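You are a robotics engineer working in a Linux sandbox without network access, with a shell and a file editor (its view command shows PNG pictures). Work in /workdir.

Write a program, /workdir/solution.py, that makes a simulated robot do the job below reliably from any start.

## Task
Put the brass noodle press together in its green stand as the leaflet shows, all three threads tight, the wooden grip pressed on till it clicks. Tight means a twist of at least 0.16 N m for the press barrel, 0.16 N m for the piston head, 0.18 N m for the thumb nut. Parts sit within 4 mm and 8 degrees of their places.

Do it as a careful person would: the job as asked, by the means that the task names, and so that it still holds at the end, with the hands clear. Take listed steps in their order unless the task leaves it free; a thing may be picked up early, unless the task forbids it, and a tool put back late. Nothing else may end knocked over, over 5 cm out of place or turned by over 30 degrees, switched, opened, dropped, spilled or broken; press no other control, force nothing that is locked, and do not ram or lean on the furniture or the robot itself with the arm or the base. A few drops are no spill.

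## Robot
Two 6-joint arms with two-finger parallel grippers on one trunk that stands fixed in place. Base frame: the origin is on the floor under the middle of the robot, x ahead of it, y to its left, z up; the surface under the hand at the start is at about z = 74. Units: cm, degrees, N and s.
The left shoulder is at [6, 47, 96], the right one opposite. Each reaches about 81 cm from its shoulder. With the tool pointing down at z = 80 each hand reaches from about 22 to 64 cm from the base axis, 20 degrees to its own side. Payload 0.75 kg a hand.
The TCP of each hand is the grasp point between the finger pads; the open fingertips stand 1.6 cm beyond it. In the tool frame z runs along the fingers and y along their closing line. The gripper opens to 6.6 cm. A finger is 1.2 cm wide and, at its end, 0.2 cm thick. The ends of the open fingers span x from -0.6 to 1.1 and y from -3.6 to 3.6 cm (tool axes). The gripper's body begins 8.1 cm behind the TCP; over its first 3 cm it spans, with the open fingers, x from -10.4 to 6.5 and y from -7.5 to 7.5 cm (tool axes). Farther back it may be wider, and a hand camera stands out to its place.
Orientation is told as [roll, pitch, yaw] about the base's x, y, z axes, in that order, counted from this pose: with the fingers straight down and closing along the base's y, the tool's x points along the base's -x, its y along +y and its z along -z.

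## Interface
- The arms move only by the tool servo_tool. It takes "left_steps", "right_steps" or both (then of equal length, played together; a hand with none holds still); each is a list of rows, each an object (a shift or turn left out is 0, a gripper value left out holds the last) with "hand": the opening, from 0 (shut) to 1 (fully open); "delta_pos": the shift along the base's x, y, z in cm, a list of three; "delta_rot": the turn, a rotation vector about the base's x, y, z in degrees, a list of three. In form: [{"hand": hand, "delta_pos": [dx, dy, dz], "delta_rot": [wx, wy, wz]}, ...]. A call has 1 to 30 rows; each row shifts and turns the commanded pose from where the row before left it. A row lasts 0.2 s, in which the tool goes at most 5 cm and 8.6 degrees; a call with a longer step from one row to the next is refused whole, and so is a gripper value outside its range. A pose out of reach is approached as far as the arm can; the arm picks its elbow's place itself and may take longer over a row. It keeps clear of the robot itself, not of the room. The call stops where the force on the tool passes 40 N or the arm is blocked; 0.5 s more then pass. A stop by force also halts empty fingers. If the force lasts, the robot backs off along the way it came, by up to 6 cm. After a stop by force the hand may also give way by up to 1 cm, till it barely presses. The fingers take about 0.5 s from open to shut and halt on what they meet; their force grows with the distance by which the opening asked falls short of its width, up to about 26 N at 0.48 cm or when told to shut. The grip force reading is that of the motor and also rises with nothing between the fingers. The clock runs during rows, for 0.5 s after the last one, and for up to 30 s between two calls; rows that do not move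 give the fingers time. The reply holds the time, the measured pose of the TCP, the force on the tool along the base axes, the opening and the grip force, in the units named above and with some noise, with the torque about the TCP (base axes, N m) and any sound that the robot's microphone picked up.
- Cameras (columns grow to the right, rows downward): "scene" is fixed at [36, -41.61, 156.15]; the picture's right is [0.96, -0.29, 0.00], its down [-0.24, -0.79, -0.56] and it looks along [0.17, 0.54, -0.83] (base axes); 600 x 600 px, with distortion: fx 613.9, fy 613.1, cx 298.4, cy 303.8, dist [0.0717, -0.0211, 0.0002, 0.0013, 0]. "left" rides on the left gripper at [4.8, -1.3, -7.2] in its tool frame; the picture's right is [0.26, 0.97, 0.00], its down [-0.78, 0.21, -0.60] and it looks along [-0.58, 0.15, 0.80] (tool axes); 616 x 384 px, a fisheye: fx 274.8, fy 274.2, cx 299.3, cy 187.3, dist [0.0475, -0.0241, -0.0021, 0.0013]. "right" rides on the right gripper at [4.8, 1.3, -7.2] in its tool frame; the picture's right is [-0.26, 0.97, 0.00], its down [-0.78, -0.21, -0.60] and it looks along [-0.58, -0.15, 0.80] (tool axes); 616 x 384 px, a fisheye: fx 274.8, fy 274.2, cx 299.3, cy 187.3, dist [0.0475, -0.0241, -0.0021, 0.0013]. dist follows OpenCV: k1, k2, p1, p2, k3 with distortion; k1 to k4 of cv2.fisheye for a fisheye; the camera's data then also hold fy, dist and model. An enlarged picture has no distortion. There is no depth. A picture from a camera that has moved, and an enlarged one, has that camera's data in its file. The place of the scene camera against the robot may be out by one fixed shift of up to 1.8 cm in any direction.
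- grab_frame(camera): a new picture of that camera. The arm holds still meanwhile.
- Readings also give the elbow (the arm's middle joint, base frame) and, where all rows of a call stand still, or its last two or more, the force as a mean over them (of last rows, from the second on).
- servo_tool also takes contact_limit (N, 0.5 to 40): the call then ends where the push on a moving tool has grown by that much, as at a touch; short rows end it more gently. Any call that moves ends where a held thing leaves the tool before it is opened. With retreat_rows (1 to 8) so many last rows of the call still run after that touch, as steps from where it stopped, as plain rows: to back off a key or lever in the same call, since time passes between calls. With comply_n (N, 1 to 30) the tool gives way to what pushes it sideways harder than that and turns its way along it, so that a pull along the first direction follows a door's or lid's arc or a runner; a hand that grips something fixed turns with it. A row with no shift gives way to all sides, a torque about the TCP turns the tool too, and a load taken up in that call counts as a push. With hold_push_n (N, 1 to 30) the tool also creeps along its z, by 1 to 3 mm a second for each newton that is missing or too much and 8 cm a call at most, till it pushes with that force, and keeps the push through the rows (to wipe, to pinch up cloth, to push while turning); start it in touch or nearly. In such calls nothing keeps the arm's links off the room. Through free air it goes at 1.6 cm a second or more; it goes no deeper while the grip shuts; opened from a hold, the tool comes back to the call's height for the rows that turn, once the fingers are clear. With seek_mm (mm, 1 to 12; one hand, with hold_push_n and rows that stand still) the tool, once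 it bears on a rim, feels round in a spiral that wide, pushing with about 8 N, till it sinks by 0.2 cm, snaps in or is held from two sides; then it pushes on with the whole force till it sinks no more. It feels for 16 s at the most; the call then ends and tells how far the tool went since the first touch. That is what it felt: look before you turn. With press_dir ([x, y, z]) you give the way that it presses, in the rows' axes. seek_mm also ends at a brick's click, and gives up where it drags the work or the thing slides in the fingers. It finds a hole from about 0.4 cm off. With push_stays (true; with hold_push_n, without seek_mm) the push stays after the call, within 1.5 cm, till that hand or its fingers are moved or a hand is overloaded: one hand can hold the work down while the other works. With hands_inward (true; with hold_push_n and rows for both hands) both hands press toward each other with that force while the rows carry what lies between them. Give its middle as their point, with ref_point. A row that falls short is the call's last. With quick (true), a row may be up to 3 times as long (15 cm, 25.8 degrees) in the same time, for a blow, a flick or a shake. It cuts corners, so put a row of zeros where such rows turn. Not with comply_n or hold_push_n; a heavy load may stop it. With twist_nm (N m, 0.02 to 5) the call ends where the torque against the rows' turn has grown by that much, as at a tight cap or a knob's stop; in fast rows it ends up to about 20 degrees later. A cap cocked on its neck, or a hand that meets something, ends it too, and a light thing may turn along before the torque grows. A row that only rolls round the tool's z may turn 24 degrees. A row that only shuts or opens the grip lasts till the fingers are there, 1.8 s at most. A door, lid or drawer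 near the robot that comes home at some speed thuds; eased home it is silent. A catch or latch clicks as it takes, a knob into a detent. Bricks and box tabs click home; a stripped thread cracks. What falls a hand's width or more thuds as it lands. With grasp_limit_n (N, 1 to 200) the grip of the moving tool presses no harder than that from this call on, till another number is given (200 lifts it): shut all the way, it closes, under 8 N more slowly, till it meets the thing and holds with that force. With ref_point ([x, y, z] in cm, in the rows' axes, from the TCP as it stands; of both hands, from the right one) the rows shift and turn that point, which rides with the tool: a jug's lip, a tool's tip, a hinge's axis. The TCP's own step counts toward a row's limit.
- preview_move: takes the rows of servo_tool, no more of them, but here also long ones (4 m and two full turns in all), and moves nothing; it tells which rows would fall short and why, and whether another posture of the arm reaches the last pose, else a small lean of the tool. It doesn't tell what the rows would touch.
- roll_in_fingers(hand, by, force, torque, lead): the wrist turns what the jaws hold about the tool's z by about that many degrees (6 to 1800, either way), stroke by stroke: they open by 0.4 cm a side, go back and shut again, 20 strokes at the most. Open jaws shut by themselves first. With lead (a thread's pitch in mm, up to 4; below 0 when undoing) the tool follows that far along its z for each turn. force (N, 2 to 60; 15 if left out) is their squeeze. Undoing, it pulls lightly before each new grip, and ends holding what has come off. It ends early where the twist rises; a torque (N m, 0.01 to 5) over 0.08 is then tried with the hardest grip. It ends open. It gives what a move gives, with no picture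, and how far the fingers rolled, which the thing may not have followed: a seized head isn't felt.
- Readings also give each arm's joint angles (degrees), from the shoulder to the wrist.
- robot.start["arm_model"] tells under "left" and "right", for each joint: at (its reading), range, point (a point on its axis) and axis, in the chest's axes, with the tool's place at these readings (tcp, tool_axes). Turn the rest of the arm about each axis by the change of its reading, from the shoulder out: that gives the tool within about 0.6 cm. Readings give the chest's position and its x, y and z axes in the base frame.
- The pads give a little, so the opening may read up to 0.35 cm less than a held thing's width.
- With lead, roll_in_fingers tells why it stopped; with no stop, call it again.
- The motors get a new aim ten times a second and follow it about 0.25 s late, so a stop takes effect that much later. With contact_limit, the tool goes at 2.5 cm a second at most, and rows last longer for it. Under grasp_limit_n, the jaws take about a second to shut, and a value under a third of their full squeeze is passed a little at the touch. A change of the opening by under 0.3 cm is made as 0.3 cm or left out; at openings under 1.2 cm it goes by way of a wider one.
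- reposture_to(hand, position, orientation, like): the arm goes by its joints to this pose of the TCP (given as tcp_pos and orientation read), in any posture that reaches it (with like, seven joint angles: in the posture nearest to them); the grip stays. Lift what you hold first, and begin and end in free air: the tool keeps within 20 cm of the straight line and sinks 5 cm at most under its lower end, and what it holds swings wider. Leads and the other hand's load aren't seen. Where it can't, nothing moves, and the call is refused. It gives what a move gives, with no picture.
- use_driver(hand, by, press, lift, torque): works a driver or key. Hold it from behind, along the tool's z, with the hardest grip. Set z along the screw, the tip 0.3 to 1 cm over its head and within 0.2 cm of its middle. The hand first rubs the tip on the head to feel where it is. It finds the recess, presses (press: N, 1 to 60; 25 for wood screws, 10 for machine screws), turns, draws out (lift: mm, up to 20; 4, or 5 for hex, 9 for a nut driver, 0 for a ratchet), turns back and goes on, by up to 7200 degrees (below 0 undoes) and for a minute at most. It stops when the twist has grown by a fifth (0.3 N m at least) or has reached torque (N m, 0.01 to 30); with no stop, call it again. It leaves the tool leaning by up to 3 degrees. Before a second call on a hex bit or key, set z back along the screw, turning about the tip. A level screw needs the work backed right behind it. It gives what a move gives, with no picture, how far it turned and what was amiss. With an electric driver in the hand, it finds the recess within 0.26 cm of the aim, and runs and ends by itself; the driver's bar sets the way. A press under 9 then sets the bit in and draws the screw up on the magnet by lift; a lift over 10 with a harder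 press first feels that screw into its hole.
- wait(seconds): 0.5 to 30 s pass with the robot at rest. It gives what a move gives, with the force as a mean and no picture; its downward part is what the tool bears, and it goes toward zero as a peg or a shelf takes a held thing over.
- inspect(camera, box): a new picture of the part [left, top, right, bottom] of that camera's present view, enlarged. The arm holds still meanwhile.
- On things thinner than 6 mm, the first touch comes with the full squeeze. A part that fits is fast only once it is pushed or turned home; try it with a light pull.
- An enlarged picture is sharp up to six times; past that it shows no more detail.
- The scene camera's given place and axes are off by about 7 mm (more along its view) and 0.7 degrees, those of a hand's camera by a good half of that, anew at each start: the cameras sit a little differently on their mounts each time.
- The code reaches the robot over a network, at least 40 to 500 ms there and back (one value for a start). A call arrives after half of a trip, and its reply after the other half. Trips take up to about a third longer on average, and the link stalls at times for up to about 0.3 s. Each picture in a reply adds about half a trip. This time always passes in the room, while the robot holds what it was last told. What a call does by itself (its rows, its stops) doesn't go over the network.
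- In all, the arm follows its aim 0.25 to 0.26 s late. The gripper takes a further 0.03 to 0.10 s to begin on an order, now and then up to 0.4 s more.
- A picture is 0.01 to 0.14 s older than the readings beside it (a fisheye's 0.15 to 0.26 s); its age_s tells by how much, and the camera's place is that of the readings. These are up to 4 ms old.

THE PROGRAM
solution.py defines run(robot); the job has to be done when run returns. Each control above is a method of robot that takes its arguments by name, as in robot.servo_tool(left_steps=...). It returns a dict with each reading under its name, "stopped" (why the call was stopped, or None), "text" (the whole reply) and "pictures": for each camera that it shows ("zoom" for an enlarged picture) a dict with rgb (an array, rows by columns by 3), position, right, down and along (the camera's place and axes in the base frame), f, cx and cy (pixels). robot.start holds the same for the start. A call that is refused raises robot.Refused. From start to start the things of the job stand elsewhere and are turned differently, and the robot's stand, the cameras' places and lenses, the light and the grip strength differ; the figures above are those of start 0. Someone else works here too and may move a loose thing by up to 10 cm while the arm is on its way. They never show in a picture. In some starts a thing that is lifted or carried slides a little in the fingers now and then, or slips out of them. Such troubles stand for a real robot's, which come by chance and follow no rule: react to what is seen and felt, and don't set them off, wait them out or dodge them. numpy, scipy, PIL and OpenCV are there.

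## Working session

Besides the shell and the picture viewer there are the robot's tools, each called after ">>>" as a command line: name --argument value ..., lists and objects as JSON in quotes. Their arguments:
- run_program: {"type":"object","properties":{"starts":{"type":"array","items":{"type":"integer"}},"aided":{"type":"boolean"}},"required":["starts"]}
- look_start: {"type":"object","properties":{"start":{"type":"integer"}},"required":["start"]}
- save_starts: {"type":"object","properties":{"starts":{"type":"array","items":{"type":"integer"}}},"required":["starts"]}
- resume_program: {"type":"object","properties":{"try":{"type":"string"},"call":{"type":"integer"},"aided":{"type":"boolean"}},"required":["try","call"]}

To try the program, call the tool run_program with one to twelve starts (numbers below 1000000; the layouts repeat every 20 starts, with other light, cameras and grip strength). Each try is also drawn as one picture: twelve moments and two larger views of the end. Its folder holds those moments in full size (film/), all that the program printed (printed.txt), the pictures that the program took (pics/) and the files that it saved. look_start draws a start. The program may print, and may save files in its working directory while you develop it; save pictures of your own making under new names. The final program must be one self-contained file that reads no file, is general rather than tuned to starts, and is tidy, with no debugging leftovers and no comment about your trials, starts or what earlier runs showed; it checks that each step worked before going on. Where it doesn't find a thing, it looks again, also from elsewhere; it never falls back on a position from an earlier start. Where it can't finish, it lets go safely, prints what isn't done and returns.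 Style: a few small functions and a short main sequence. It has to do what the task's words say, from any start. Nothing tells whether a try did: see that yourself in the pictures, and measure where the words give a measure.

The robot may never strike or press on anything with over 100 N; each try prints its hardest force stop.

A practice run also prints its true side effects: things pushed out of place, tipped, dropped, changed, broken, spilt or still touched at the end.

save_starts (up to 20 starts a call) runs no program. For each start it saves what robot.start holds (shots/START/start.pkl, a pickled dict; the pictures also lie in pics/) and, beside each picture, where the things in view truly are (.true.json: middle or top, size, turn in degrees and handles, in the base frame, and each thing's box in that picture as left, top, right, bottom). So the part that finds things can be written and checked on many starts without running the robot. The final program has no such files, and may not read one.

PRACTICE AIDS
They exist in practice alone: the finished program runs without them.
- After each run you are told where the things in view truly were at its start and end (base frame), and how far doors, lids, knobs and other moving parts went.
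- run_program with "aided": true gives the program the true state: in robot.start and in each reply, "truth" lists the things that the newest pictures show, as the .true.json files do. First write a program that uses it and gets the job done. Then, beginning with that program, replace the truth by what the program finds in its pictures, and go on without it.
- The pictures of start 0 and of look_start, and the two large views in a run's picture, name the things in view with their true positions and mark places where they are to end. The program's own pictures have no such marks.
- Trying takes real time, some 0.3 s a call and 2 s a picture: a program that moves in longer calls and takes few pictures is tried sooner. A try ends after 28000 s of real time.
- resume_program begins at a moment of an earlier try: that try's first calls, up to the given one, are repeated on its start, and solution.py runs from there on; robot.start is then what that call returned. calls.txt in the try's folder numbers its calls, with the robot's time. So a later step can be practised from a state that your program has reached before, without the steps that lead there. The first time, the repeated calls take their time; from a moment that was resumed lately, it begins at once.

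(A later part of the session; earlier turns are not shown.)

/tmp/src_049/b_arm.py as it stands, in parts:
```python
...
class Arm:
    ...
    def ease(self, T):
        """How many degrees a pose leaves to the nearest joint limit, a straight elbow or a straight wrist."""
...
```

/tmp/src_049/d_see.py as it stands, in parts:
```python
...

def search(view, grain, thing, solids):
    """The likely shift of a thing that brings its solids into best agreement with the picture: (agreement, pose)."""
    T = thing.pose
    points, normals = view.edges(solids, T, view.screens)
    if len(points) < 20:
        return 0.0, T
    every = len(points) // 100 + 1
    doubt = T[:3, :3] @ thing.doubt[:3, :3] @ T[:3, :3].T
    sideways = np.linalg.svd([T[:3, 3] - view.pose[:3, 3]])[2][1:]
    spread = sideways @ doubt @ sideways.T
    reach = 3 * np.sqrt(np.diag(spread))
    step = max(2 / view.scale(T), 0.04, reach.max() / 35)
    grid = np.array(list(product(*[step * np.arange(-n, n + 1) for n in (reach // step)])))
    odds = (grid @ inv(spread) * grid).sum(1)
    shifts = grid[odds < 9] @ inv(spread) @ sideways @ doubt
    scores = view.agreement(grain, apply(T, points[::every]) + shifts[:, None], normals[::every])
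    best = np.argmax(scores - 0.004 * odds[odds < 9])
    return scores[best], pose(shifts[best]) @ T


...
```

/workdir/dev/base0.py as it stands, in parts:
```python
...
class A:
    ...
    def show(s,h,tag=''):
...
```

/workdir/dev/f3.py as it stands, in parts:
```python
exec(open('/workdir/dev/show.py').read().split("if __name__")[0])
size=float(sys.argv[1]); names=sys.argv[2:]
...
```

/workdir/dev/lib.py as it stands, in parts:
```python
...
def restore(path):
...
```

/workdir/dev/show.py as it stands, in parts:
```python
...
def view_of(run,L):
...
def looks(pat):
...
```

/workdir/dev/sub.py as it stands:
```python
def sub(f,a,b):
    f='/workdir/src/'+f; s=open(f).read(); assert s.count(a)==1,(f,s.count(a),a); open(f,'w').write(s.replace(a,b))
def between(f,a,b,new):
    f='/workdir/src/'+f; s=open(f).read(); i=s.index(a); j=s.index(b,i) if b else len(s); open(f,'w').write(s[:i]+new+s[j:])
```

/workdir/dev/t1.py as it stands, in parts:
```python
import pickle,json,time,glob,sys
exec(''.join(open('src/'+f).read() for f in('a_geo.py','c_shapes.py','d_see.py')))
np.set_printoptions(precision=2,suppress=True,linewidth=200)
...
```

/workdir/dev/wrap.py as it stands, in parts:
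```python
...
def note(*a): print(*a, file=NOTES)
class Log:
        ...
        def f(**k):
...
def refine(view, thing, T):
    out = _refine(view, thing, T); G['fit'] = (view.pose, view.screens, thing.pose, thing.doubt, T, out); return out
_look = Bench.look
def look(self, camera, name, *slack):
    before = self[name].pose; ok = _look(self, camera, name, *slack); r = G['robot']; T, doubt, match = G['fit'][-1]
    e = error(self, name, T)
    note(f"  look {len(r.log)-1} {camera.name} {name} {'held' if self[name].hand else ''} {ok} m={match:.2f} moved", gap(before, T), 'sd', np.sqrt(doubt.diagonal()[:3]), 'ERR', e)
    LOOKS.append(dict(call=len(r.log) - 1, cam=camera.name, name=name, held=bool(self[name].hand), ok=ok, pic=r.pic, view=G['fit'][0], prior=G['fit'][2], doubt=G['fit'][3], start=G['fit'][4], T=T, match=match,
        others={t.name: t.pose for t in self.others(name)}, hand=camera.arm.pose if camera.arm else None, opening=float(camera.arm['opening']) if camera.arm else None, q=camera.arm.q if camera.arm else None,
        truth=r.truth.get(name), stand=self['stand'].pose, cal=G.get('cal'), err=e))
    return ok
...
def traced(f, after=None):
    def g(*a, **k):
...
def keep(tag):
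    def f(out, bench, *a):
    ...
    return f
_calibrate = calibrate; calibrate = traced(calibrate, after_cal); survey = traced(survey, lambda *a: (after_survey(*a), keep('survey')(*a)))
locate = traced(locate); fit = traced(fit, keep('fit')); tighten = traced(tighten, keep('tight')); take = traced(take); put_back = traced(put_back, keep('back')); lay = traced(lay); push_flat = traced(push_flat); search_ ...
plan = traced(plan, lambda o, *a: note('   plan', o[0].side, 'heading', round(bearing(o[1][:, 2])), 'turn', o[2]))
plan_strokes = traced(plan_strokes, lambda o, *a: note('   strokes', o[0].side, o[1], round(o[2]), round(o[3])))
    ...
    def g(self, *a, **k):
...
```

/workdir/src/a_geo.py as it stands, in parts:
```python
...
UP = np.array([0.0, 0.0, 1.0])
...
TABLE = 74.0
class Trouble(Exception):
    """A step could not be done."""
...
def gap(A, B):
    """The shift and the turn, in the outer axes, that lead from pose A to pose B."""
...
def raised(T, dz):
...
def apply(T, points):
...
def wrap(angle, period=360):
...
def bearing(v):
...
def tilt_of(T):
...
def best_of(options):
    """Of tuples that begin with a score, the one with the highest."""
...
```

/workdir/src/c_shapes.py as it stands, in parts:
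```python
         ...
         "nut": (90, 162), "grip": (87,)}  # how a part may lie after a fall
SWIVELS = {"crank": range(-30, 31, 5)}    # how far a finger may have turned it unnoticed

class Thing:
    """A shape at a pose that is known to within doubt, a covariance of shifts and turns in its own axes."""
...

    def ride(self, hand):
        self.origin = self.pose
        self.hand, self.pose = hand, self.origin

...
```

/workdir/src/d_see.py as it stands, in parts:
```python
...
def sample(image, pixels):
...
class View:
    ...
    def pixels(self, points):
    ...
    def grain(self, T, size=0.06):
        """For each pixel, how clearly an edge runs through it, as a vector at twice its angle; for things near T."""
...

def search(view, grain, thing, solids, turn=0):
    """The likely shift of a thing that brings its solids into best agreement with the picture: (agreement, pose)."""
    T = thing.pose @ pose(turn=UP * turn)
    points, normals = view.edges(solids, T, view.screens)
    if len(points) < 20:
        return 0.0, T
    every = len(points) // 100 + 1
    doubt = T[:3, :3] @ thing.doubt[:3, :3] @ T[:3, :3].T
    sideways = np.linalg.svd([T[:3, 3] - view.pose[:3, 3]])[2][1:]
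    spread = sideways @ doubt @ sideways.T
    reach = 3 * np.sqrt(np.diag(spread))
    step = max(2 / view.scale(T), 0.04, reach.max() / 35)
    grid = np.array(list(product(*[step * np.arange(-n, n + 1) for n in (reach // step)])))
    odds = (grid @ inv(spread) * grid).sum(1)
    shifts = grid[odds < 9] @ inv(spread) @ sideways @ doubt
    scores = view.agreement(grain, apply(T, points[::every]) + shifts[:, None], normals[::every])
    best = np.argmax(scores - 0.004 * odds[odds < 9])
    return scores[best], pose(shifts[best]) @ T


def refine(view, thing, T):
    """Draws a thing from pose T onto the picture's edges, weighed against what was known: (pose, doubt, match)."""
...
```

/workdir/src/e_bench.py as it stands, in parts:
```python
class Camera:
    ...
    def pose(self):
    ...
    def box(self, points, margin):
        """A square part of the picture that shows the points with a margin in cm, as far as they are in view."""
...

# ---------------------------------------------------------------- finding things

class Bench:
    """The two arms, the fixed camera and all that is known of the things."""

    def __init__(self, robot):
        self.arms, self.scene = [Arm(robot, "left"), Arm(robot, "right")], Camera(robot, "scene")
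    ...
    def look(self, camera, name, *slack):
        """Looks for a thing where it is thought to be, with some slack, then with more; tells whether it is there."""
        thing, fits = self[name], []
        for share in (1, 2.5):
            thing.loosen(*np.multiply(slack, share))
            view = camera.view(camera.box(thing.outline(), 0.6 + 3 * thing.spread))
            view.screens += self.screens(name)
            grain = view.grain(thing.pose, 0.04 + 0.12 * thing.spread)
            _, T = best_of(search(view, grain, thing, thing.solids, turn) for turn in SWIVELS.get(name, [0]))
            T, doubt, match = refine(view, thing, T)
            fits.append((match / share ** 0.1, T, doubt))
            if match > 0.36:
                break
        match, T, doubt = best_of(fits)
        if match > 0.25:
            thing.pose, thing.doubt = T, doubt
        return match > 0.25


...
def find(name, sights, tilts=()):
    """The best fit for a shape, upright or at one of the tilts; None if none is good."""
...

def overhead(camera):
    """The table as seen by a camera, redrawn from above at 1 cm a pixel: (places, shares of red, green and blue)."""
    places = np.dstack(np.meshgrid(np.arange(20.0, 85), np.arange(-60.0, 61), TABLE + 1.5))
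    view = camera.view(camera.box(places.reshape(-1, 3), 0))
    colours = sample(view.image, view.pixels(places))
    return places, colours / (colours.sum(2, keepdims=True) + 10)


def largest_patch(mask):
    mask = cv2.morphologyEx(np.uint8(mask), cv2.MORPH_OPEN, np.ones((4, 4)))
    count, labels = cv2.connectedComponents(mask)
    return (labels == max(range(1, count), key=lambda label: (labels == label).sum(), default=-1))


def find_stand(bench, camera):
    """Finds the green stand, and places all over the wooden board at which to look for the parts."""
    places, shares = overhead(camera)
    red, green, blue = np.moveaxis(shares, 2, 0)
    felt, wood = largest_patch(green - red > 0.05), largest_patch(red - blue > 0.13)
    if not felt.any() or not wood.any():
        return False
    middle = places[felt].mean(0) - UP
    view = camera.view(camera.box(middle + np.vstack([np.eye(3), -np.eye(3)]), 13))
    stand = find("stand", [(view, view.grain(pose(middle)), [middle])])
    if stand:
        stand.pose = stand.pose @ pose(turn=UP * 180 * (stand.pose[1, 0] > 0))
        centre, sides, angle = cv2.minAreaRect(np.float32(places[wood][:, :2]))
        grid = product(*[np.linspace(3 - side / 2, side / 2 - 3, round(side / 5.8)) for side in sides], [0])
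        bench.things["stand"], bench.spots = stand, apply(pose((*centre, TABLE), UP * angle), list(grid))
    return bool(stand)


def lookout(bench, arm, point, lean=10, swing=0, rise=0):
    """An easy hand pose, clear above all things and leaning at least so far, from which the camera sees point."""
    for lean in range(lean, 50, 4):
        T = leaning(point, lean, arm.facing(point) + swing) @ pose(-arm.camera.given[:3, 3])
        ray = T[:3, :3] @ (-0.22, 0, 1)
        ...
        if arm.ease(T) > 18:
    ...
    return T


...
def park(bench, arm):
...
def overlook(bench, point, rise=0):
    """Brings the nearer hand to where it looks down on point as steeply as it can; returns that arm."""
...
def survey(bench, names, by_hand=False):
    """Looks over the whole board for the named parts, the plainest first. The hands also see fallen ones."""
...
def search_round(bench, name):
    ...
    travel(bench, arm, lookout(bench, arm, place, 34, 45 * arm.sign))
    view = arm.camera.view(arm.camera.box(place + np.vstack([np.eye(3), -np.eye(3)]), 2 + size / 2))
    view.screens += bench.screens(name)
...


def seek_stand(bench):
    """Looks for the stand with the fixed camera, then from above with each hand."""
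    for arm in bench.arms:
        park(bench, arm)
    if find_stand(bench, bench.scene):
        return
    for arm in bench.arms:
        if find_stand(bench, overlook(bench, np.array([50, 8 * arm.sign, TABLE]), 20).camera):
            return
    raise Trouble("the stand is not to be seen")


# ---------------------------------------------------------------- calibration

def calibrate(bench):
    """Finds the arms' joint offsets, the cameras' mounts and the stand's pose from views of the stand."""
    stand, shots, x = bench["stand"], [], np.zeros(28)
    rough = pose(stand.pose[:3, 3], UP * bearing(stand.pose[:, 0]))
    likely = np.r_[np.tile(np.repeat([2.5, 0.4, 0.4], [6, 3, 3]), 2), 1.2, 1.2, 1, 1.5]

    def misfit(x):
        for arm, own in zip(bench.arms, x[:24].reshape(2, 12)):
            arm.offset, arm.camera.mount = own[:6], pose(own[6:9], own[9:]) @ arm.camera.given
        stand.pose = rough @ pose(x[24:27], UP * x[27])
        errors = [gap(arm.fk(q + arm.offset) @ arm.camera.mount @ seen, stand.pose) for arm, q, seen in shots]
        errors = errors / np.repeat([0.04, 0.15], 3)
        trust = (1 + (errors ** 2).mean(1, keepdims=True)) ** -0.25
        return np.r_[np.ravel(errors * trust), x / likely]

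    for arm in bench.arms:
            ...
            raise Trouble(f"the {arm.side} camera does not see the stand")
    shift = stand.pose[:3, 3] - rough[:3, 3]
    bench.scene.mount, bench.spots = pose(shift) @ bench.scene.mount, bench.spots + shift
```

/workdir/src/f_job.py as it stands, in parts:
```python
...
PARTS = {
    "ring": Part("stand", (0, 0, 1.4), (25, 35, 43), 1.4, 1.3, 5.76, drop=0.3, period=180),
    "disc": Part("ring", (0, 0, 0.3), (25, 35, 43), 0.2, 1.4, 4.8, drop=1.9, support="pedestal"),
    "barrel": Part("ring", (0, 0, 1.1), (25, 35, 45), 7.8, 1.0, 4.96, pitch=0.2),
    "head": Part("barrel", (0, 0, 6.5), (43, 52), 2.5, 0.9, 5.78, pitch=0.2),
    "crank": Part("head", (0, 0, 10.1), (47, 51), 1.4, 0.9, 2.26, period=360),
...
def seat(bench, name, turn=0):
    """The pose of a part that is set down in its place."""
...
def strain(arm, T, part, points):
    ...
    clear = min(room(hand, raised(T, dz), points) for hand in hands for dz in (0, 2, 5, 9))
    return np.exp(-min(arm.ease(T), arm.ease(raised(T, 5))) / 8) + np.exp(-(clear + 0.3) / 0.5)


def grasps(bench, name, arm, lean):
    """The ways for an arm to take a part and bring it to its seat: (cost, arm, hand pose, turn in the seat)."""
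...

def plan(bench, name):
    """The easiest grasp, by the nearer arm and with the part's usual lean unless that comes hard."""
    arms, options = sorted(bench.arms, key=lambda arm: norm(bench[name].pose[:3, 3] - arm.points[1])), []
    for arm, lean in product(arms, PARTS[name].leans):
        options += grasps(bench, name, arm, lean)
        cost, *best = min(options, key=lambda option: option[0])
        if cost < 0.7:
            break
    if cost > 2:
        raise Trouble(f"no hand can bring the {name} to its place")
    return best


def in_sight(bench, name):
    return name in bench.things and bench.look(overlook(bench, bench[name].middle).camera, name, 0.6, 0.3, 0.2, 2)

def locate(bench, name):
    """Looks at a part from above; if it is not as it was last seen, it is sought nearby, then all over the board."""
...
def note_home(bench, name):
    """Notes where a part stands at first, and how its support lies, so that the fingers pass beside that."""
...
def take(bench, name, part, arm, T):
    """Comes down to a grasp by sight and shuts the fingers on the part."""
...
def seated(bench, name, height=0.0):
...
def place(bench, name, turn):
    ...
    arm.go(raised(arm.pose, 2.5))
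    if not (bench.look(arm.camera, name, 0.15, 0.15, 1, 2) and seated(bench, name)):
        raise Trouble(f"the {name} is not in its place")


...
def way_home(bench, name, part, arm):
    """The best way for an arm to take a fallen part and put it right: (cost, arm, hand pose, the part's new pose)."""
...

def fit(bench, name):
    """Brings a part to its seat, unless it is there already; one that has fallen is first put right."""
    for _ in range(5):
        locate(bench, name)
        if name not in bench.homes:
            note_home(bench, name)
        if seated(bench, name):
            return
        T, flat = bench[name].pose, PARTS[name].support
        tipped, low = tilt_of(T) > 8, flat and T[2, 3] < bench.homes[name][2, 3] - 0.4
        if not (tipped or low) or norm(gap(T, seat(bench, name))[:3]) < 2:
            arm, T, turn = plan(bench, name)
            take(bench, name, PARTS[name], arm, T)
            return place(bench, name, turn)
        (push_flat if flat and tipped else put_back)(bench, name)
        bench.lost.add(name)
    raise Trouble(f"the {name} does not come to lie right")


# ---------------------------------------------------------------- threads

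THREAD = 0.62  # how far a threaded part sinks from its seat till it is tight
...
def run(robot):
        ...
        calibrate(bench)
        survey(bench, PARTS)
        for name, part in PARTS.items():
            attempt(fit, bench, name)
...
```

```bash
cd /workdir; export OMP_NUM_THREADS=1 OPENBLAS_NUM_THREADS=1; (for s in "21 590" "29 460" "24 140"; do set -- $s; echo start $1; python3 dev/replay.py runs/049_start$1 $2; done > /tmp/rp1.txt 2>&1 &) ; (for s in "20 830" "28 400"; do set -- $s; echo start $1; python3 dev/replay.py runs/049_start$1 $2; done > /tmp/rp2.txt 2>&1 &)
cat > /tmp/e2.py <<'E'
exec(open('/workdir/dev/sub.py').read())
D,E,F='d_see.py','e_bench.py','f_job.py'
between(E,'def overhead(camera):','def lookout(','''def overhead(camera):
    """The shares of red, green and blue that a camera sees at the places of PLAN."""
    view = camera.view(camera.box(PLAN.reshape(-1, 3), 0))
    colours = sample(view.image, view.pixels(PLAN))
    return np.moveaxis(colours / (colours.sum(2, keepdims=True) + 10), 2, 0)


def largest_patch(mask):
    """The places of PLAN that make up the largest patch of a mask."""
    count, labels = cv2.connectedComponents(cv2.morphologyEx(np.uint8(mask), cv2.MORPH_OPEN, np.ones((4, 4))))
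    return max((PLAN[labels == label] for label in range(1, count)), key=len, default=[])


def find_stand(camera):
    red, green, _ = overhead(camera)
    if not len(patch := largest_patch(green - red > 0.05)):
        return None
    middle = patch.mean(0) - UP
    view = camera.view(camera.box(middle + CROSS, 13))
    return find("stand", [(view, view.grain(pose(middle)), [middle])])


def holes_show(camera, T):
    """Tells by its outer circle of holes whether the disc lies flat at pose T, where its rim hardly shows."""
    places = apply(T, np.dstack(np.meshgrid(*[np.arange(-2.4, 2.41, 0.025)] * 2, 0.2)))
    view = camera.view(camera.box(places.reshape(-1, 3), 0.3))
    grey = sample(view.image, view.pixels(places)).sum(2)
    dark = grey < 0.75 * cv2.morphologyEx(grey, cv2.MORPH_CLOSE, np.ones((13, 13)))
    _, _, sizes, centres = cv2.connectedComponentsWithStats(np.uint8(dark))
    holes = 0.025 * centres[(sizes[:, 4] > 8) & (sizes[:, 2:4].max(1) < 14)] - 2.4
    middles = np.array(list(product(np.arange(-0.4, 0.41, 0.02), repeat=2)))
    return (np.abs(norm(holes - middles[:, None], axis=2) - 1.81) < 0.04).sum(1).max() >= 17


''')
between(E,'def seek_stand(bench):','# ---------------------------------------------------------------- calibration','''def seek_stand(bench):
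    """Looks for the green stand with the fixed camera, then from above with each hand."""
    for arm in bench.arms:
        park(bench, arm)
    for side in (0, 1, -1):
        if stand := find_stand(overlook(bench, np.array([50, 8 * side, TABLE]), 20).camera if side else bench.scene):
            stand.pose = stand.pose @ pose(turn=UP * 180 * (stand.pose[1, 0] > 0))
            bench.things["stand"] = stand
            return
    raise Trouble("the stand is not to be seen")


def take_stock(bench):
    """Maps the wooden board with all three cameras and finds the parts on it."""
    wood, stand = False, bench["stand"].pose[:3, 3]
    for side in (-1, 0, 1):
        red, _, blue = overhead(overlook(bench, stand + (0, 20 * side, 0), 14).camera if side else bench.scene)
        wood = wood | (red - blue > 0.13)
    if not len(board := largest_patch(wood)):
        raise Trouble("the board is not to be seen")
    centre, sides, angle = cv2.minAreaRect(np.float32(board[:, :2]))
    grid = product(*[np.linspace(3 - side / 2, side / 2 - 3, round(side / 5.8)) for side in sides], [0])
    bench.spots = apply(pose((*centre, TABLE), UP * angle), list(grid))
    for by_hand in (False, True):
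        if missing := PARTS.keys() - bench.things.keys():
            survey(bench, missing, by_hand)


''')
sub(E,'''    shift = stand.pose[:3, 3] - rough[:3, 3]
    bench.scene.mount, bench.spots = pose(shift) @ bench.scene.mount, bench.spots + shift
''','''    bench.scene.mount = pose(stand.pose[:3, 3] - rough[:3, 3]) @ bench.scene.mount
''')
sub(E,'''place + np.vstack([np.eye(3), -np.eye(3)])''','''place + CROSS''')
sub(E,'''# ---------------------------------------------------------------- finding things
''','''# ---------------------------------------------------------------- finding things

PLAN = np.dstack(np.meshgrid(np.arange(20.0, 85), np.arange(-60.0, 61), TABLE + 1.5))  # the table, a place to each cm
CROSS = np.vstack([np.eye(3), -np.eye(3)])

''')
sub(F,'''        survey(bench, PARTS)
''','''        take_stock(bench)
''')
sub(F,'''    return np.exp(-min(arm.ease(T), arm.ease(raised(T, 5))) / 8) + np.exp(-(clear + 0.3) / 0.5)
''','''    return np.exp(-min(arm.ease(T), arm.ease(raised(T, 5))) / 8) + np.exp(-(clear + 0.3) / 0.5) + (clear < -0.08)
''')
between(F,'def plan(bench, name):','def in_sight(','''def plan(bench, name):
    """The easiest safe grasp, by the nearer arm and with the part's usual lean unless that comes hard; or None."""
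    arms, options = sorted(bench.arms, key=lambda arm: norm(bench[name].pose[:3, 3] - arm.points[1])), []
    for arm, lean in product(arms, PARTS[name].leans):
        options += grasps(bench, name, arm, lean)
        cost, *best = min(options, key=lambda option: option[0])
        if cost < 0.7:
            break
    return best if cost < 2 else None


''')
sub(F,'''    if not (bench.look(arm.camera, name, 0.15, 0.15, 1, 2) and seated(bench, name)):
        raise Trouble(f"the {name} is not in its place")
''','''    seen = holes_show(arm.camera, thing.pose) if name == "disc" else bench.look(arm.camera, name, 0.15, 0.15, 1, 2)
    if not (seen and seated(bench, name)):
        raise Trouble(f"the {name} is not in its place")
''')
between(F,'def fit(bench, name):','# ---------------------------------------------------------------- threads','''def fit(bench, name):
    """Brings a part to its seat, unless it is there already; one that has fallen or lies badly is first put right."""
    for _ in range(5):
        locate(bench, name)
        if name not in bench.homes:
            note_home(bench, name)
        if seated(bench, name):
            return
        T, flat = bench[name].pose, PARTS[name].support
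        tipped, low = tilt_of(T) > 8, flat and T[2, 3] < bench.homes[name][2, 3] - 0.4
        fallen = (tipped or low) and norm(gap(T, seat(bench, name))[:3]) > 2
        if not fallen and (way := plan(bench, name)):
            arm, T, turn = way
            take(bench, name, PARTS[name], arm, T)
            return place(bench, name, turn)
        (push_flat if flat and tipped else put_back)(bench, name)
        bench.lost.add(name)
    raise Trouble(f"the {name} does not come to lie right")


''')
E
python3 /tmp/e2.py; cat > /tmp/t3.py <<'E'
exec(open('/workdir/dev/show.py').read())
import inspect
src=open('/workdir/src/e_bench.py').read(); s=src[src.index('def holes_show'):src.index('def lookout')].replace('>= 17',''); exec(s)
LL=[L for L in looks('0') if L['name']=='disc' and not L['held'] and 'ring' in L['others'] and norm(L['prior'][:2,3]-L['others']['ring'][:2,3])<0.5 and L['others']['ring'][2,3]>75.5]
out={0:[],17:[]}
for L in LL:
    v=view_of(L['run'],L); T=pose(apply(L['others']['ring'],(0,0,.3)))
    cam=types.SimpleNamespace(view=lambda b:v,box=lambda *a:None)
    out[L['truth']['tilt']].append(int(holes_show(cam,T)))
print(out)
E
python3 /tmp/t3.py
```

```text
{0: [24, 24, 24, 24, 22, 24, 24, 24, 24, 24, 24, 24, 24, 24, 24, 24, 24, 24, 24, 24, 24, 24, 24, 24, 24, 24, 24, 24, 24, 24, 24, 24, 24, 24, 24], 17: [11, 9, 8, 7, 9, 7, 8, 6, 8, 9, 9, 9, 9, 9, 9, 9, 9, 9, 8, 10]}
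```

```bash
cd /workdir; export OMP_NUM_THREADS=1 OPENBLAS_NUM_THREADS=1; cat > /tmp/t5.py <<'E'
exec(open('/workdir/dev/show.py').read())
n=0;t0=time.time()
for L in looks('049')+looks('037'):
    if L['name']!='crank' or L['err'] is None: continue
    v=view_of(L['run'],L); th=Thing('crank',L['prior']); th.doubt=L['doubt']
    grain=v.grain(th.pose,0.04+0.12*th.spread)
    _,T=best_of(search(v,grain,th,th.solids,t) for t in SWIVELS['crank'])
    T,d,m=refine(v,th,T); g=gap(L['T'],T); n+=1
    if norm(g[:3])>0.05 or norm(g[3:])>0.7 or m<0.45:
        print(L['run'][-11:],L['call'],'held' if L['held'] else '','old m',round(L['match'],2),'yawerr',round(L['err'][3],1),'| new m',round(m,2),'yawerr',round(wrap(L['err'][3]+bearing(T[:,0])-bearing(L['T'][:,0])),1),'tilt',round(tilt_of(T),1),L['err'][5],g[:3],flush=True)
print(n,time.time()-t0)
E
python3 /tmp/t5.py; cat /tmp/rp1.txt /tmp/rp2.txt
```

```text
049_start20 404 held old m 0.47 yawerr -17.5 | new m 0.61 yawerr -5.0 tilt 22.0 3.0 [-0.41  0.42 -0.24]
049_start20 439 held old m 0.45 yawerr 16.7 | new m 0.43 yawerr 14.5 tilt 4.2 3.0 [-0.42 -0.2   0.12]
049_start20 445 held old m 0.41 yawerr 17.4 | new m 0.41 yawerr 17.4 tilt 0.4 7.0 [0. 0. 0.]
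049_start20 455 held old m 0.36 yawerr 17.3 | new m 0.35 yawerr 16.8 tilt 1.8 5.0 [-0.24 -0.1   0.08]
049_start20 509  old m 0.27 yawerr -18.7 | new m 0.65 yawerr -0.1 tilt 0.5 0.0 [ 0.33  0.23 -0.18]
049_start20 734  old m 0.16 yawerr -15.0 | new m 0.66 yawerr 0.0 tilt 0.8 0.0 [-0.3  -0.11 -0.05]
049_start20 741  old m 0.18 yawerr -12.5 | new m 0.63 yawerr 0.2 tilt 1.0 0.0 [-0.41 -0.56 -0.21]
049_start20 751  old m 0.17 yawerr -15.3 | new m 0.68 yawerr 0.0 tilt 0.9 0.0 [-0.15  0.09 -0.3 ]
049_start20 758  old m 0.2 yawerr -12.4 | new m 0.64 yawerr 0.1 tilt 1.0 0.0 [-0.46 -0.62 -0.23]
049_start20 766  old m 0.2 yawerr -11.9 | new m 0.69 yawerr 0.2 tilt 0.9 0.0 [-0.44 -0.66 -0.22]
049_start20 774  old m 0.2 yawerr -12.0 | new m 0.65 yawerr 0.3 tilt 1.0 0.0 [-0.47 -0.69 -0.21]
049_start20 844  old m 0.18 yawerr -15.3 | new m 0.68 yawerr 0.5 tilt 0.9 0.0 [-0.1   0.16 -0.3 ]
049_start20 850  old m 0.26 yawerr -5.4 | new m 0.65 yawerr 0.7 tilt 0.9 0.0 [-0.42 -1.14  0.42]
049_start20 861  old m 0.28 yawerr -2.7 | new m 0.7 yawerr 0.1 tilt 0.7 0.0 [-0.27 -0.09  0.18]
049_start20 869  old m 0.3 yawerr -3.2 | new m 0.3 yawerr -3.2 tilt 0.9 0.0 [0. 0. 0.]
049_start25 441 held old m 0.62 yawerr -0.0 | new m 0.49 yawerr 1.0 tilt 0.3 0.0 [-0.03 -0.26  0.04]
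/037_start8 540  old m 0.38 yawerr 0.3 | new m 0.38 yawerr 0.4 tilt 0.4 90.0 [-0.02 -0.    0.04]
/037_start8 544  old m 0.23 yawerr 0.8 | new m 0.23 yawerr -2.0 tilt 1.2 90.0 [ 0.1  -0.07  0.04]
/037_start8 551  old m 0.37 yawerr 0.5 | new m 0.37 yawerr 0.5 tilt 1.0 90.0 [ 0.    0.   -0.01]
/037_start8 555  old m 0.23 yawerr 1.0 | new m 0.23 yawerr 1.0 tilt 0.7 90.0 [0. 0. 0.]
/037_start8 560  old m 0.28 yawerr 1.6 | new m 0.28 yawerr 1.6 tilt 1.3 90.0 [0. 0. 0.]
/037_start8 574  old m 0.34 yawerr 1.1 | new m 0.34 yawerr 1.1 tilt 1.6 90.0 [0. 0. 0.]
/037_start8 578  old m 0.26 yawerr 2.2 | new m 0.26 yawerr 2.2 tilt 2.1 90.0 [0. 0. 0.]
/037_start8 583  old m 0.28 yawerr 1.0 | new m 0.28 yawerr 1.0 tilt 1.6 90.0 [0. 0. 0.]
/037_start8 601  old m 0.33 yawerr 1.0 | new m 0.32 yawerr 1.3 tilt 2.1 90.0 [ 0.1   0.04 -0.35]
/037_start8 605  old m 0.24 yawerr 1.4 | new m 0.24 yawerr 1.4 tilt 2.3 90.0 [0. 0. 0.]
218 127.23952269554138
start 21
stand find 0 0.74 [50.9  4.4 76. ] 0
barrel find 0 0.79 [61.7 23.4 78.8] 0
head find 0 0.75 [ 62.  -13.4  81.1] 0
ring find 0 0.7 [48.6 19.6 75.2] 0
disc find 0 0.8 [48.7 30.6 75.6] 0
crank find 0 0.2 [44.2 -3.9 76.3] 0
grip find 0 0.27 [47.7 15.2 76.9] 0
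nut find 0 0.34 [49.6 12.9 75.5] 0
washer find 0 0.33 [ 58.2 -19.7  75. ] 0
Mishap: the barrel is no longer under the hand
barrel search best 1.42 [54.2 29.6 78.9] 0 call 147
start 20
stand find 0 0.8 [50.2  5.6 76.4] 0
barrel find 0 0.77 [61.2 24.5 78.6] 0
head find 0 0.75 [ 62.1 -12.2  81.4] 0
ring find 0 0.78 [48.1 20.3 75. ] 0
disc find 0 0.83 [47.8 31.5 75.9] 0
crank find 0 0.7 [ 47.2 -12.8  76.5] 0
grip find 0 0.83 [ 63.5 -23.6  76.3] 0
nut find 0 0.78 [ 55.3 -23.5  75.4] 0
washer find 0 0.74 [ 47.6 -24.1  74.8] 0
```

```bash
cd /workdir; export OMP_NUM_THREADS=1 OPENBLAS_NUM_THREADS=1; cat > /tmp/e3.py <<'E'
exec(open('/workdir/dev/sub.py').read())
E='e_bench.py'
between(E,'''            _, T = best_of(search(''','''        match, T, doubt = best_of(fits)''','''            for turn in SWIVELS.get(name, [0]):
                T, doubt, match = refine(view, thing, search(view, grain, thing, thing.solids, turn)[1])
                fits.append((match / share ** 0.1, T, doubt))
                if match > 0.58:
                    break
            if best_of(fits)[0] > 0.36:
                break
''')
sub('c_shapes.py','''SWIVELS = {"crank": range(-30, 31, 5)}    # how''','''SWIVELS = {"crank": (0, -8, 8, -16, 16, -24, 24)}  # how''')
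E
python3 /tmp/e3.py; cat > /tmp/t5.py <<'E'
exec(open('/workdir/dev/show.py').read())
n=0;t0=time.time()
for L in looks('049'):
    if L['name']!='crank' or L['err'] is None or L['match']>0.58: continue
    v=view_of(L['run'],L); th=Thing('crank',L['prior']); th.doubt=L['doubt']
    grain=v.grain(th.pose,0.04+0.12*th.spread); fits=[]
    for t in SWIVELS['crank']:
        T,d,m=refine(v,th,search(v,grain,th,th.solids,t)[1]); fits.append((m,T))
        if m>0.58: break
    m,T=best_of(fits); g=gap(L['T'],T); n+=1
    print(L['run'][-11:],L['call'],'held' if L['held'] else '','old m',round(L['match'],2),'yawerr',round(L['err'][3],1),'| new m',round(m,2),'yawerr',round(wrap(L['err'][3]+bearing(T[:,0])-bearing(L['T'][:,0])),1),'tilt',round(tilt_of(T),1),L['err'][5],g[:3],len(fits),flush=True)
print(n,time.time()-t0)
E
python3 /tmp/t5.py; cat /tmp/rp1.txt /tmp/rp2.txt | grep -v "find 0 0.[678]"
```

```text
049_start20 404 held old m 0.47 yawerr -17.5 | new m 0.61 yawerr -5.1 tilt 22.0 3.0 [-0.41  0.43 -0.25] 5
049_start20 426  old m 0.56 yawerr 0.4 | new m 0.56 yawerr 0.4 tilt 0.2 0.0 [-0.  0.  0.] 7
049_start20 439 held old m 0.45 yawerr 16.7 | new m 0.45 yawerr 16.7 tilt 4.6 3.0 [0. 0. 0.] 7
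049_start20 445 held old m 0.41 yawerr 17.4 | new m 0.41 yawerr 17.4 tilt 0.4 7.0 [0. 0. 0.] 7
049_start20 455 held old m 0.36 yawerr 17.3 | new m 0.41 yawerr 17.0 tilt 1.6 5.0 [-0.05  0.07  0.13] 7
049_start20 457 held old m 0.49 yawerr 10.1 | new m 0.49 yawerr 10.1 tilt 2.4 4.0 [0. 0. 0.] 7
049_start20 462 held old m 0.46 yawerr 9.9 | new m 0.46 yawerr 9.9 tilt 2.0 3.0 [0. 0. 0.] 7
049_start20 477 held old m 0.49 yawerr 7.2 | new m 0.49 yawerr 7.2 tilt 0.7 4.0 [0. 0. 0.] 7
049_start20 509  old m 0.27 yawerr -18.7 | new m 0.65 yawerr -0.1 tilt 0.5 0.0 [ 0.33  0.23 -0.18] 3
049_start20 734  old m 0.16 yawerr -15.0 | new m 0.66 yawerr 0.0 tilt 0.8 0.0 [-0.3  -0.11 -0.05] 5
049_start20 741  old m 0.18 yawerr -12.5 | new m 0.63 yawerr 0.2 tilt 1.0 0.0 [-0.41 -0.56 -0.21] 5
049_start20 751  old m 0.17 yawerr -15.3 | new m 0.68 yawerr 0.0 tilt 0.9 0.0 [-0.15  0.09 -0.3 ] 5
049_start20 758  old m 0.2 yawerr -12.4 | new m 0.64 yawerr 0.1 tilt 1.0 0.0 [-0.46 -0.62 -0.23] 3
049_start20 766  old m 0.2 yawerr -11.9 | new m 0.69 yawerr 0.2 tilt 0.9 0.0 [-0.44 -0.66 -0.22] 5
049_start20 774  old m 0.2 yawerr -12.0 | new m 0.65 yawerr 0.3 tilt 1.1 0.0 [-0.47 -0.69 -0.21] 3
049_start20 844  old m 0.18 yawerr -15.3 | new m 0.68 yawerr 0.5 tilt 0.9 0.0 [-0.1   0.16 -0.3 ] 5
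049_start20 850  old m 0.26 yawerr -5.4 | new m 0.65 yawerr 0.7 tilt 0.9 0.0 [-0.42 -1.14  0.42] 3
049_start20 861  old m 0.28 yawerr -2.7 | new m 0.32 yawerr 2.9 tilt 0.9 0.0 [ 0.03  0.48 -0.11] 7
049_start20 869  old m 0.3 yawerr -3.2 | new m 0.62 yawerr 0.1 tilt 1.0 0.0 [-0.27 -0.05 -0.03] 7
049_start25 678  old m 0.56 yawerr 0.5 | new m 0.56 yawerr 0.5 tilt 0.7 0.0 [ 0. -0. -0.] 7
049_start29 348  old m 0.54 yawerr 0.1 | new m 0.54 yawerr 0.1 tilt 0.2 0.0 [-0.  0.  0.] 7
049_start29 363 held old m 0.57 yawerr 0.2 | new m 0.57 yawerr 0.2 tilt 1.1 1.0 [ 0.  0. -0.] 7
049_start29 368 held old m 0.56 yawerr 0.4 | new m 0.56 yawerr 0.4 tilt 1.5 2.0 [-0. -0.  0.] 7
049_start29 384 held old m 0.5 yawerr 0.0 | new m 0.5 yawerr 0.0 tilt 0.6 1.0 [0. 0. 0.] 7
049_start29 387  old m 0.54 yawerr -0.3 | new m 0.54 yawerr -0.3 tilt 0.4 0.0 [0. 0. 0.] 7
25 20.545923471450806
start 21
crank find 0 0.2 [44.2 -3.9 76.3] 0
grip find 0 0.27 [47.7 15.2 76.9] 0
nut find 0 0.34 [49.6 12.9 75.5] 0
washer find 0 0.33 [ 58.2 -19.7  75. ] 0
Mishap: the barrel is no longer under the hand
barrel search best 1.42 [54.2 29.6 78.9] 0 call 147
crank find 0 0.17 [51.  -7.  75.9] 0
start 20
```

```bash
cd /workdir; export OMP_NUM_THREADS=1 OPENBLAS_NUM_THREADS=1; cat > /tmp/t5.py <<'E'
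exec(open('/workdir/dev/show.py').read())
n=0;t0=time.time()
for L in looks('049'):
    if L['name']!='crank' or L['err'] is None or L['match']>0.58: continue
    v=view_of(L['run'],L); th=Thing('crank',L['prior']); th.doubt=L['doubt']
    grain=v.grain(th.pose,0.04+0.12*th.spread); fits=[]
    for t in SWIVELS['crank']:
        th.pose=L['prior']@pose(turn=UP*t)
        T,d,m=refine(v,th,search(v,grain,th,th.solids)[1]); fits.append((m,T))
        if m>0.58: break
    m,T=best_of(fits); g=gap(L['T'],T); n+=1
    print(L['run'][-11:],L['call'],'held' if L['held'] else '','old m',round(L['match'],2),'yawerr',round(L['err'][3],1),'| new m',round(m,2),'yawerr',round(wrap(L['err'][3]+bearing(T[:,0])-bearing(L['T'][:,0])),1),'tilt',round(tilt_of(T),1),L['err'][5],g[:3],np.array([f[0] for f in fits]),flush=True)
print(n,time.time()-t0)
E
python3 /tmp/t5.py
```

```text
049_start20 404 held old m 0.47 yawerr -17.5 | new m 0.59 yawerr -4.0 tilt 17.6 3.0 [-0.45  0.45 -0.24] [0.47 0.35 0.46 0.26 0.59]
049_start20 426  old m 0.56 yawerr 0.4 | new m 0.56 yawerr 0.4 tilt 0.2 0.0 [0. 0. 0.] [0.56 0.27 0.25 0.25 0.28 0.27 0.26]
049_start20 439 held old m 0.45 yawerr 16.7 | new m 0.55 yawerr 0.0 tilt 5.4 3.0 [-0.29 -0.36  0.02] [0.45 0.54 0.32 0.55 0.26 0.52 0.28]
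049_start20 445 held old m 0.41 yawerr 17.4 | new m 0.41 yawerr 17.4 tilt 0.4 7.0 [0. 0. 0.] [0.41 0.27 0.28 0.29 0.23 0.29 0.24]
049_start20 455 held old m 0.36 yawerr 17.3 | new m 0.68 yawerr 0.7 tilt 5.2 5.0 [ 0.04 -0.05  0.06] [0.36 0.44 0.36 0.68]
049_start20 457 held old m 0.49 yawerr 10.1 | new m 0.68 yawerr 0.5 tilt 3.5 4.0 [ 0.19 -0.07 -0.12] [0.49 0.68]
049_start20 462 held old m 0.46 yawerr 9.9 | new m 0.46 yawerr 9.9 tilt 2.0 3.0 [0. 0. 0.] [0.46 0.41 0.33 0.32 0.24 0.31 0.26]
049_start20 477 held old m 0.49 yawerr 7.2 | new m 0.54 yawerr 0.8 tilt 3.8 4.0 [-0.   -0.15 -0.02] [0.49 0.54 0.4  0.32 0.29 0.29 0.31]
049_start20 509  old m 0.27 yawerr -18.7 | new m 0.65 yawerr -0.1 tilt 0.5 0.0 [ 0.33  0.23 -0.18] [0.27 0.25 0.65]
049_start20 734  old m 0.16 yawerr -15.0 | new m 0.66 yawerr 0.0 tilt 0.8 0.0 [-0.3  -0.11 -0.05] [0.16 0.22 0.2  0.2  0.66]
049_start20 741  old m 0.18 yawerr -12.5 | new m 0.63 yawerr 0.2 tilt 1.0 0.0 [-0.41 -0.56 -0.21] [0.18 0.12 0.28 0.2  0.63]
049_start20 751  old m 0.17 yawerr -15.3 | new m 0.68 yawerr 0.0 tilt 0.9 0.0 [-0.15  0.09 -0.3 ] [0.17 0.16 0.31 0.23 0.68]
049_start20 758  old m 0.2 yawerr -12.4 | new m 0.64 yawerr 0.2 tilt 1.0 0.0 [-0.46 -0.62 -0.23] [0.2  0.12 0.64]
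049_start20 766  old m 0.2 yawerr -11.9 | new m 0.69 yawerr 0.2 tilt 0.8 0.0 [-0.44 -0.66 -0.22] [0.2  0.21 0.22 0.24 0.69]
049_start20 774  old m 0.2 yawerr -12.0 | new m 0.65 yawerr 0.3 tilt 1.0 0.0 [-0.47 -0.69 -0.21] [0.2  0.25 0.65]
049_start20 844  old m 0.18 yawerr -15.3 | new m 0.68 yawerr 0.5 tilt 0.9 0.0 [-0.1   0.16 -0.3 ] [0.18 0.22 0.34 0.19 0.68]
049_start20 850  old m 0.26 yawerr -5.4 | new m 0.65 yawerr 0.7 tilt 0.8 0.0 [-0.42 -1.14  0.42] [0.26 0.26 0.65]
049_start20 861  old m 0.28 yawerr -2.7 | new m 0.32 yawerr 2.9 tilt 1.0 0.0 [ 0.03  0.48 -0.12] [0.28 0.12 0.32 0.14 0.18 0.12 0.14]
049_start20 869  old m 0.3 yawerr -3.2 | new m 0.3 yawerr -3.2 tilt 0.9 0.0 [0. 0. 0.] [0.3  0.16 0.22 0.12 0.12 0.18 0.15]
049_start25 678  old m 0.56 yawerr 0.5 | new m 0.56 yawerr 0.5 tilt 0.6 0.0 [0. 0. 0.] [0.56 0.14 0.15 0.13 0.14 0.25 0.15]
049_start29 348  old m 0.54 yawerr 0.1 | new m 0.54 yawerr 0.1 tilt 0.3 0.0 [ 0.  0. -0.] [0.54 0.54 0.54 0.13 0.16 0.22 0.22]
049_start29 363 held old m 0.57 yawerr 0.2 | new m 0.57 yawerr 0.2 tilt 1.1 1.0 [0. 0. 0.] [0.57 0.25 0.34 0.23 0.34 0.23 0.25]
049_start29 368 held old m 0.56 yawerr 0.4 | new m 0.56 yawerr 0.4 tilt 1.5 2.0 [0. 0. 0.] [0.56 0.3  0.29 0.17 0.3  0.26 0.27]
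049_start29 384 held old m 0.5 yawerr 0.0 | new m 0.5 yawerr 0.0 tilt 0.6 1.0 [0. 0. 0.] [0.5  0.29 0.34 0.21 0.26 0.25 0.24]
049_start29 387  old m 0.54 yawerr -0.3 | new m 0.54 yawerr -0.3 tilt 0.4 0.0 [0. 0. 0.] [0.54 0.26 0.21 0.14 0.24 0.23 0.17]
25 20.392125129699707
```

```bash
cd /workdir; cat > /tmp/e4.py <<'E'
exec(open('/workdir/dev/sub.py').read())
D,E='d_see.py','e_bench.py'
sub(D,'def search(view, grain, thing, solids, turn=0):','def search(view, grain, thing, solids):')
sub(D,'    T = thing.pose @ pose(turn=UP * turn)\n','    T = thing.pose\n')
sub(E,'''            for turn in SWIVELS.get(name, [0]):
                T, doubt, match = refine(view, thing, search(view, grain, thing, thing.solids, turn)[1])
''','''            for guess in map(thing.turned, SWIVELS.get(name, [0])):
                T, doubt, match = refine(view, guess, search(view, grain, guess, guess.solids)[1])
''')
sub('c_shapes.py','''    def ride(self, hand):''','''    def turned(self, angle):
        twin = Thing(self.name, self.pose @ pose(turn=UP * angle))
        twin.doubt = self.doubt
        return twin

    def ride(self, hand):''')
s=open('/workdir/dev/wrap.py').read()
s=s.replace("G['fit'] = (view.pose, view.screens, thing.pose, thing.doubt, T, out); return out","G.setdefault('fits', []).append((view.pose, view.screens, thing.pose, thing.doubt, T, out, getattr(G.get('robot'), 'pic', None))); return out")
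s=s.replace("before = self[name].pose; ok = _look(self, camera, name, *slack); r = G['robot'];","before = self[name].pose; G['fits'] = []; ok = _look(self, camera, name, *slack); r = G['robot']; G['fit'] = max(G['fits'], key=lambda f: f[5][2]);")
s=s.replace("T, doubt, match = G['fit'][-1]","T, doubt, match = G['fit'][5]").replace("pic=r.pic,","pic=G['fit'][6],")
s=s.replace("plan = traced(plan, lambda o, *a: note(","plan = traced(plan, lambda o, *a: o and note(")
s=s.replace("_calibrate = calibrate;","take_stock = traced(take_stock, lambda o, b: (note('   board', b.spots.min(0), b.spots.max(0), len(b.spots)), keep('stock')(o, b))); holes_show = traced(holes_show, lambda o, *a: note('   holes', o))\n_calibrate = calibrate;")
open('/workdir/dev/wrap.py','w').write(s)
E
python3 /tmp/e4.py; cat /tmp/rp1.txt /tmp/rp2.txt | grep -v "find 0 0.[678]"; cat dev/f4.py
```

```text
start 21
crank find 0 0.2 [44.2 -3.9 76.3] 0
grip find 0 0.27 [47.7 15.2 76.9] 0
nut find 0 0.34 [49.6 12.9 75.5] 0
washer find 0 0.33 [ 58.2 -19.7  75. ] 0
Mishap: the barrel is no longer under the hand
barrel search best 1.42 [54.2 29.6 78.9] 0 call 147
crank find 0 0.17 [51.  -7.  75.9] 0
start 20
Mishap: the right arm was stopped: stopped in row 4 (right hand): the held thing left the tool; the commanded pose is now the measured one
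crank search best 1.49 [ 45.  -13.6  75.7] 90 call 384
exec(open('/workdir/dev/lib.py').read())
# offline: can fallen parts be put back, for all directions?
order=list(PARTS)
for name in sys.argv[1:]:
    prev=order[order.index(name)-1]; f=sorted(glob.glob(f'runs/037_start3/state_*_{prev}.pkl'),key=lambda f:int(f.split('state_')[1].split('_')[0]))[-1]
    bench=restore(f); home=bench[name].pose; z=bench['stand'].pose[2,3]
    bench.homes[name]=pose((*home[:2,3],z+{'disc':1,'washer':.8}.get(name,0)),UP*bearing(home[:,0]))
    for o in order[:order.index(name)]: bench.homes[o]=pose((*(np.array(TRUE[o][:2])-(51.1,4)+bench['stand'].pose[:2,3]),z))
    if name!='ring' and name!='disc': bench.things['pedestal']=Thing('pedestal',bench.homes['disc'])
    if order.index(name)>5: bench.things['block']=Thing('block',bench.homes['washer'])
    part = replace(PARTS[name], back=PARTS[name].back - 0.3)
    if name == "crank": part = replace(part, aside=5.2, height=2.7, width=0.8, back=0.9)
    for tilt in TILTS[name]+((0.01,) if PARTS[name].support else ()):
        for S in stances(name,tilt,60 if tilt>1 or tilt<0 else 360):
            t0=time.time(); bench[name].pose=pose((home[0,3]+1,home[1,3]-2,z))@S
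            ways=[w for a in bench.arms for w in [way_home(bench,name,part,a)] if w[0]<9]
            if not ways: print(name,tilt,round(bearing(S[:,2])),'none'); continue
            c,arm,T,goal=min(ways,key=lambda w:w[0]); P=goal@inv(bench[name].pose)@T
            d=lambda T:f"lean {180-tilt_of(T):.0f} head {bearing(T[:,2]):.0f} cam {'down' if T[2,0]<0 else 'up'} ease {arm.ease(T):.0f}"
            print(name,tilt,'top to',round(bearing(S[:,2])),f'cost {c:.2f}',arm.side,'|',d(T),'|',d(P),'| goal tilt',round(tilt_of(goal)),goal[:2,3].round(),'top',round(bearing(goal[:,2])),f'{time.time()-t0:.0f}s',flush=True)
```

```bash
cd /workdir; export OMP_NUM_THREADS=1 OPENBLAS_NUM_THREADS=1; cat > /tmp/t6.py <<'E'
exec(open('/workdir/dev/lib.py').read())
b=restore('runs/049_start20/state_415_back_crank.pkl'); name='crank'; thing=b[name]
part = replace(PARTS[name], aside=5.2, height=2.7, width=0.8, back=0.9)
for yaw in (-130,-15,30,90):
    thing.pose=pose(b.homes['crank'][:3,3],UP*yaw); t0=time.time()
    w=plan(b,name)
    c,arm,T,goal=min((way_home(b,name,part,a) for a in b.arms),key=lambda w:w[0])
    print(yaw,'plan',w and (w[0].side,round(bearing(w[1][:,2]))),'| back',round(c,2),arm.side,T is not None and (round(180-tilt_of(T)),round(bearing(T[:,2])),goal[:2,3].round(),round(bearing(goal[:,0])),round(tilt_of(goal))),round(time.time()-t0),flush=True)
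E
python3 /tmp/t6.py; python3 dev/f4.py crank washer disc 2>&1 | cut -c1-190
```

```text
-130 plan None | back 0.2 right (5, -25, array([ 47., -13.]), -78, 0) 53
-15 plan None | back 0.3 right (15, 75, array([ 47., -13.]), -78, 0) 43
30 plan None | back 0.32 right (30, 75, array([ 47., -13.]), -78, 0) 47
90 plan None | back 0.38 right (10, 75, array([ 47., -13.]), -78, 0) 72
crank 90 top to -90 cost 1.14 right | lean 35 head 90 cam up ease 16 | lean 55 head 117 cam down ease 17 | goal tilt 0 [ 47. -12.] top 0 12s
crank 90 top to -30 cost 2.24 right | lean 5 head -30 cam up ease 5 | lean 5 head -150 cam up ease 15 | goal tilt 90 [ 49. -11.] top -150 8s
crank 90 top to 30 cost 2.14 right | lean 0 head -26 cam down ease 13 | lean 0 head -176 cam down ease 10 | goal tilt 90 [ 48. -11.] top -120 7s
crank 90 top to 90 cost 1.61 right | lean 10 head -90 cam down ease 18 | lean 10 head 30 cam down ease 24 | goal tilt 90 [ 49. -11.] top -150 14s
crank 90 top to 150 cost 1.04 right | lean 35 head -30 cam up ease 26 | lean 55 head 117 cam down ease 17 | goal tilt 0 [ 47. -12.] top 0 12s
crank 90 top to -150 cost 1.52 right | lean 15 head 30 cam down ease 25 | lean 15 head 30 cam down ease 26 | goal tilt 90 [ 49. -11.] top -150 7s
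crank -90 top to 90 cost 2.18 right | lean 5 head 90 cam up ease 8 | lean 5 head -120 cam up ease 17 | goal tilt 90 [ 48. -11.] top -120 10s
crank -90 top to 150 cost 0.94 right | lean 35 head -30 cam up ease 9 | lean 55 head -3 cam down ease 22 | goal tilt 0 [ 47. -12.] top 0 10s
crank -90 top to -150 cost 1.27 right | lean 30 head 30 cam up ease 6 | lean 60 head -3 cam down ease 16 | goal tilt 0 [ 47. -12.] top 0 6s
crank -90 top to -90 cost 0.64 right | lean 35 head 90 cam up ease 26 | lean 55 head -3 cam down ease 22 | goal tilt 0 [ 47. -12.] top 0 7s
crank -90 top to -30 cost 0.94 right | lean 35 head 150 cam up ease 9 | lean 55 head -3 cam down ease 22 | goal tilt 0 [ 47. -12.] top 0 5s
crank -90 top to 30 cost 2.19 right | lean 0 head 3 cam down ease 16 | lean 0 head -117 cam down ease 24 | goal tilt 90 [ 47. -10.] top -90 3s
washer 35 top to -90 cost 0.10 right | lean 35 head 90 cam down ease 27 | lean 0 head -7 cam up ease 27 | goal tilt 0 [ 47. -24.] top 0 6s
washer 35 top to -30 cost 0.42 right | lean 35 head 150 cam down ease 9 | lean 0 head -36 cam up ease 27 | goal tilt 0 [ 47. -24.] top 0 7s
washer 35 top to 30 cost 0.80 right | lean 25 head -150 cam up ease 8 | lean 10 head -15 cam down ease 31 | goal tilt 0 [ 47. -24.] top 0 6s
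washer 35 top to 90 cost 0.31 right | lean 35 head -90 cam down ease 12 | lean 0 head -13 cam up ease 27 | goal tilt 0 [ 47. -24.] top 0 7s
washer 35 top to 150 cost 0.09 right | lean 35 head -30 cam down ease 29 | lean 0 head -9 cam up ease 27 | goal tilt 0 [ 47. -24.] top 0 13s
washer 35 top to -150 cost 0.93 right | lean 20 head 30 cam down ease 9 | lean 15 head -30 cam up ease 30 | goal tilt 0 [ 47. -24.] top 0 6s
washer 0.01 top to -90 cost 0.07 right | lean 0 head 90 cam down ease 26 | lean 0 head 165 cam down ease 27 | goal tilt 0 [ 47. -24.] top 0 37s
disc 14 top to -90 cost 0.08 left | lean 14 head 90 cam up ease 24 | lean 0 head -73 cam up ease 31 | goal tilt 0 [48. 32.] top 0 27s
disc 14 top to -30 cost 0.22 left | lean 14 head 150 cam down ease 19 | lean 0 head -89 cam up ease 31 | goal tilt 0 [48. 32.] top 0 11s
disc 14 top to 30 cost 0.11 left | lean 14 head -150 cam up ease 22 | lean 0 head -69 cam up ease 31 | goal tilt 0 [48. 32.] top 0 21s
disc 14 top to 90 cost 0.05 left | lean 14 head -90 cam up ease 30 | lean 0 head -76 cam up ease 31 | goal tilt 0 [48. 32.] top 0 21s
disc 14 top to 150 cost 0.12 left | lean 14 head -30 cam down ease 19 | lean 0 head -101 cam up ease 31 | goal tilt 0 [48. 32.] top 0 17s
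disc 14 top to -150 cost 0.05 left | lean 14 head 30 cam up ease 29 | lean 0 head -82 cam up ease 31 | goal tilt 0 [48. 32.] top 0 11s
disc 0.01 top to -90 cost 0.05 left | lean 0 head 90 cam up ease 28 | lean 0 head 105 cam down ease 31 | goal tilt 0 [48. 32.] top 0 23s
```

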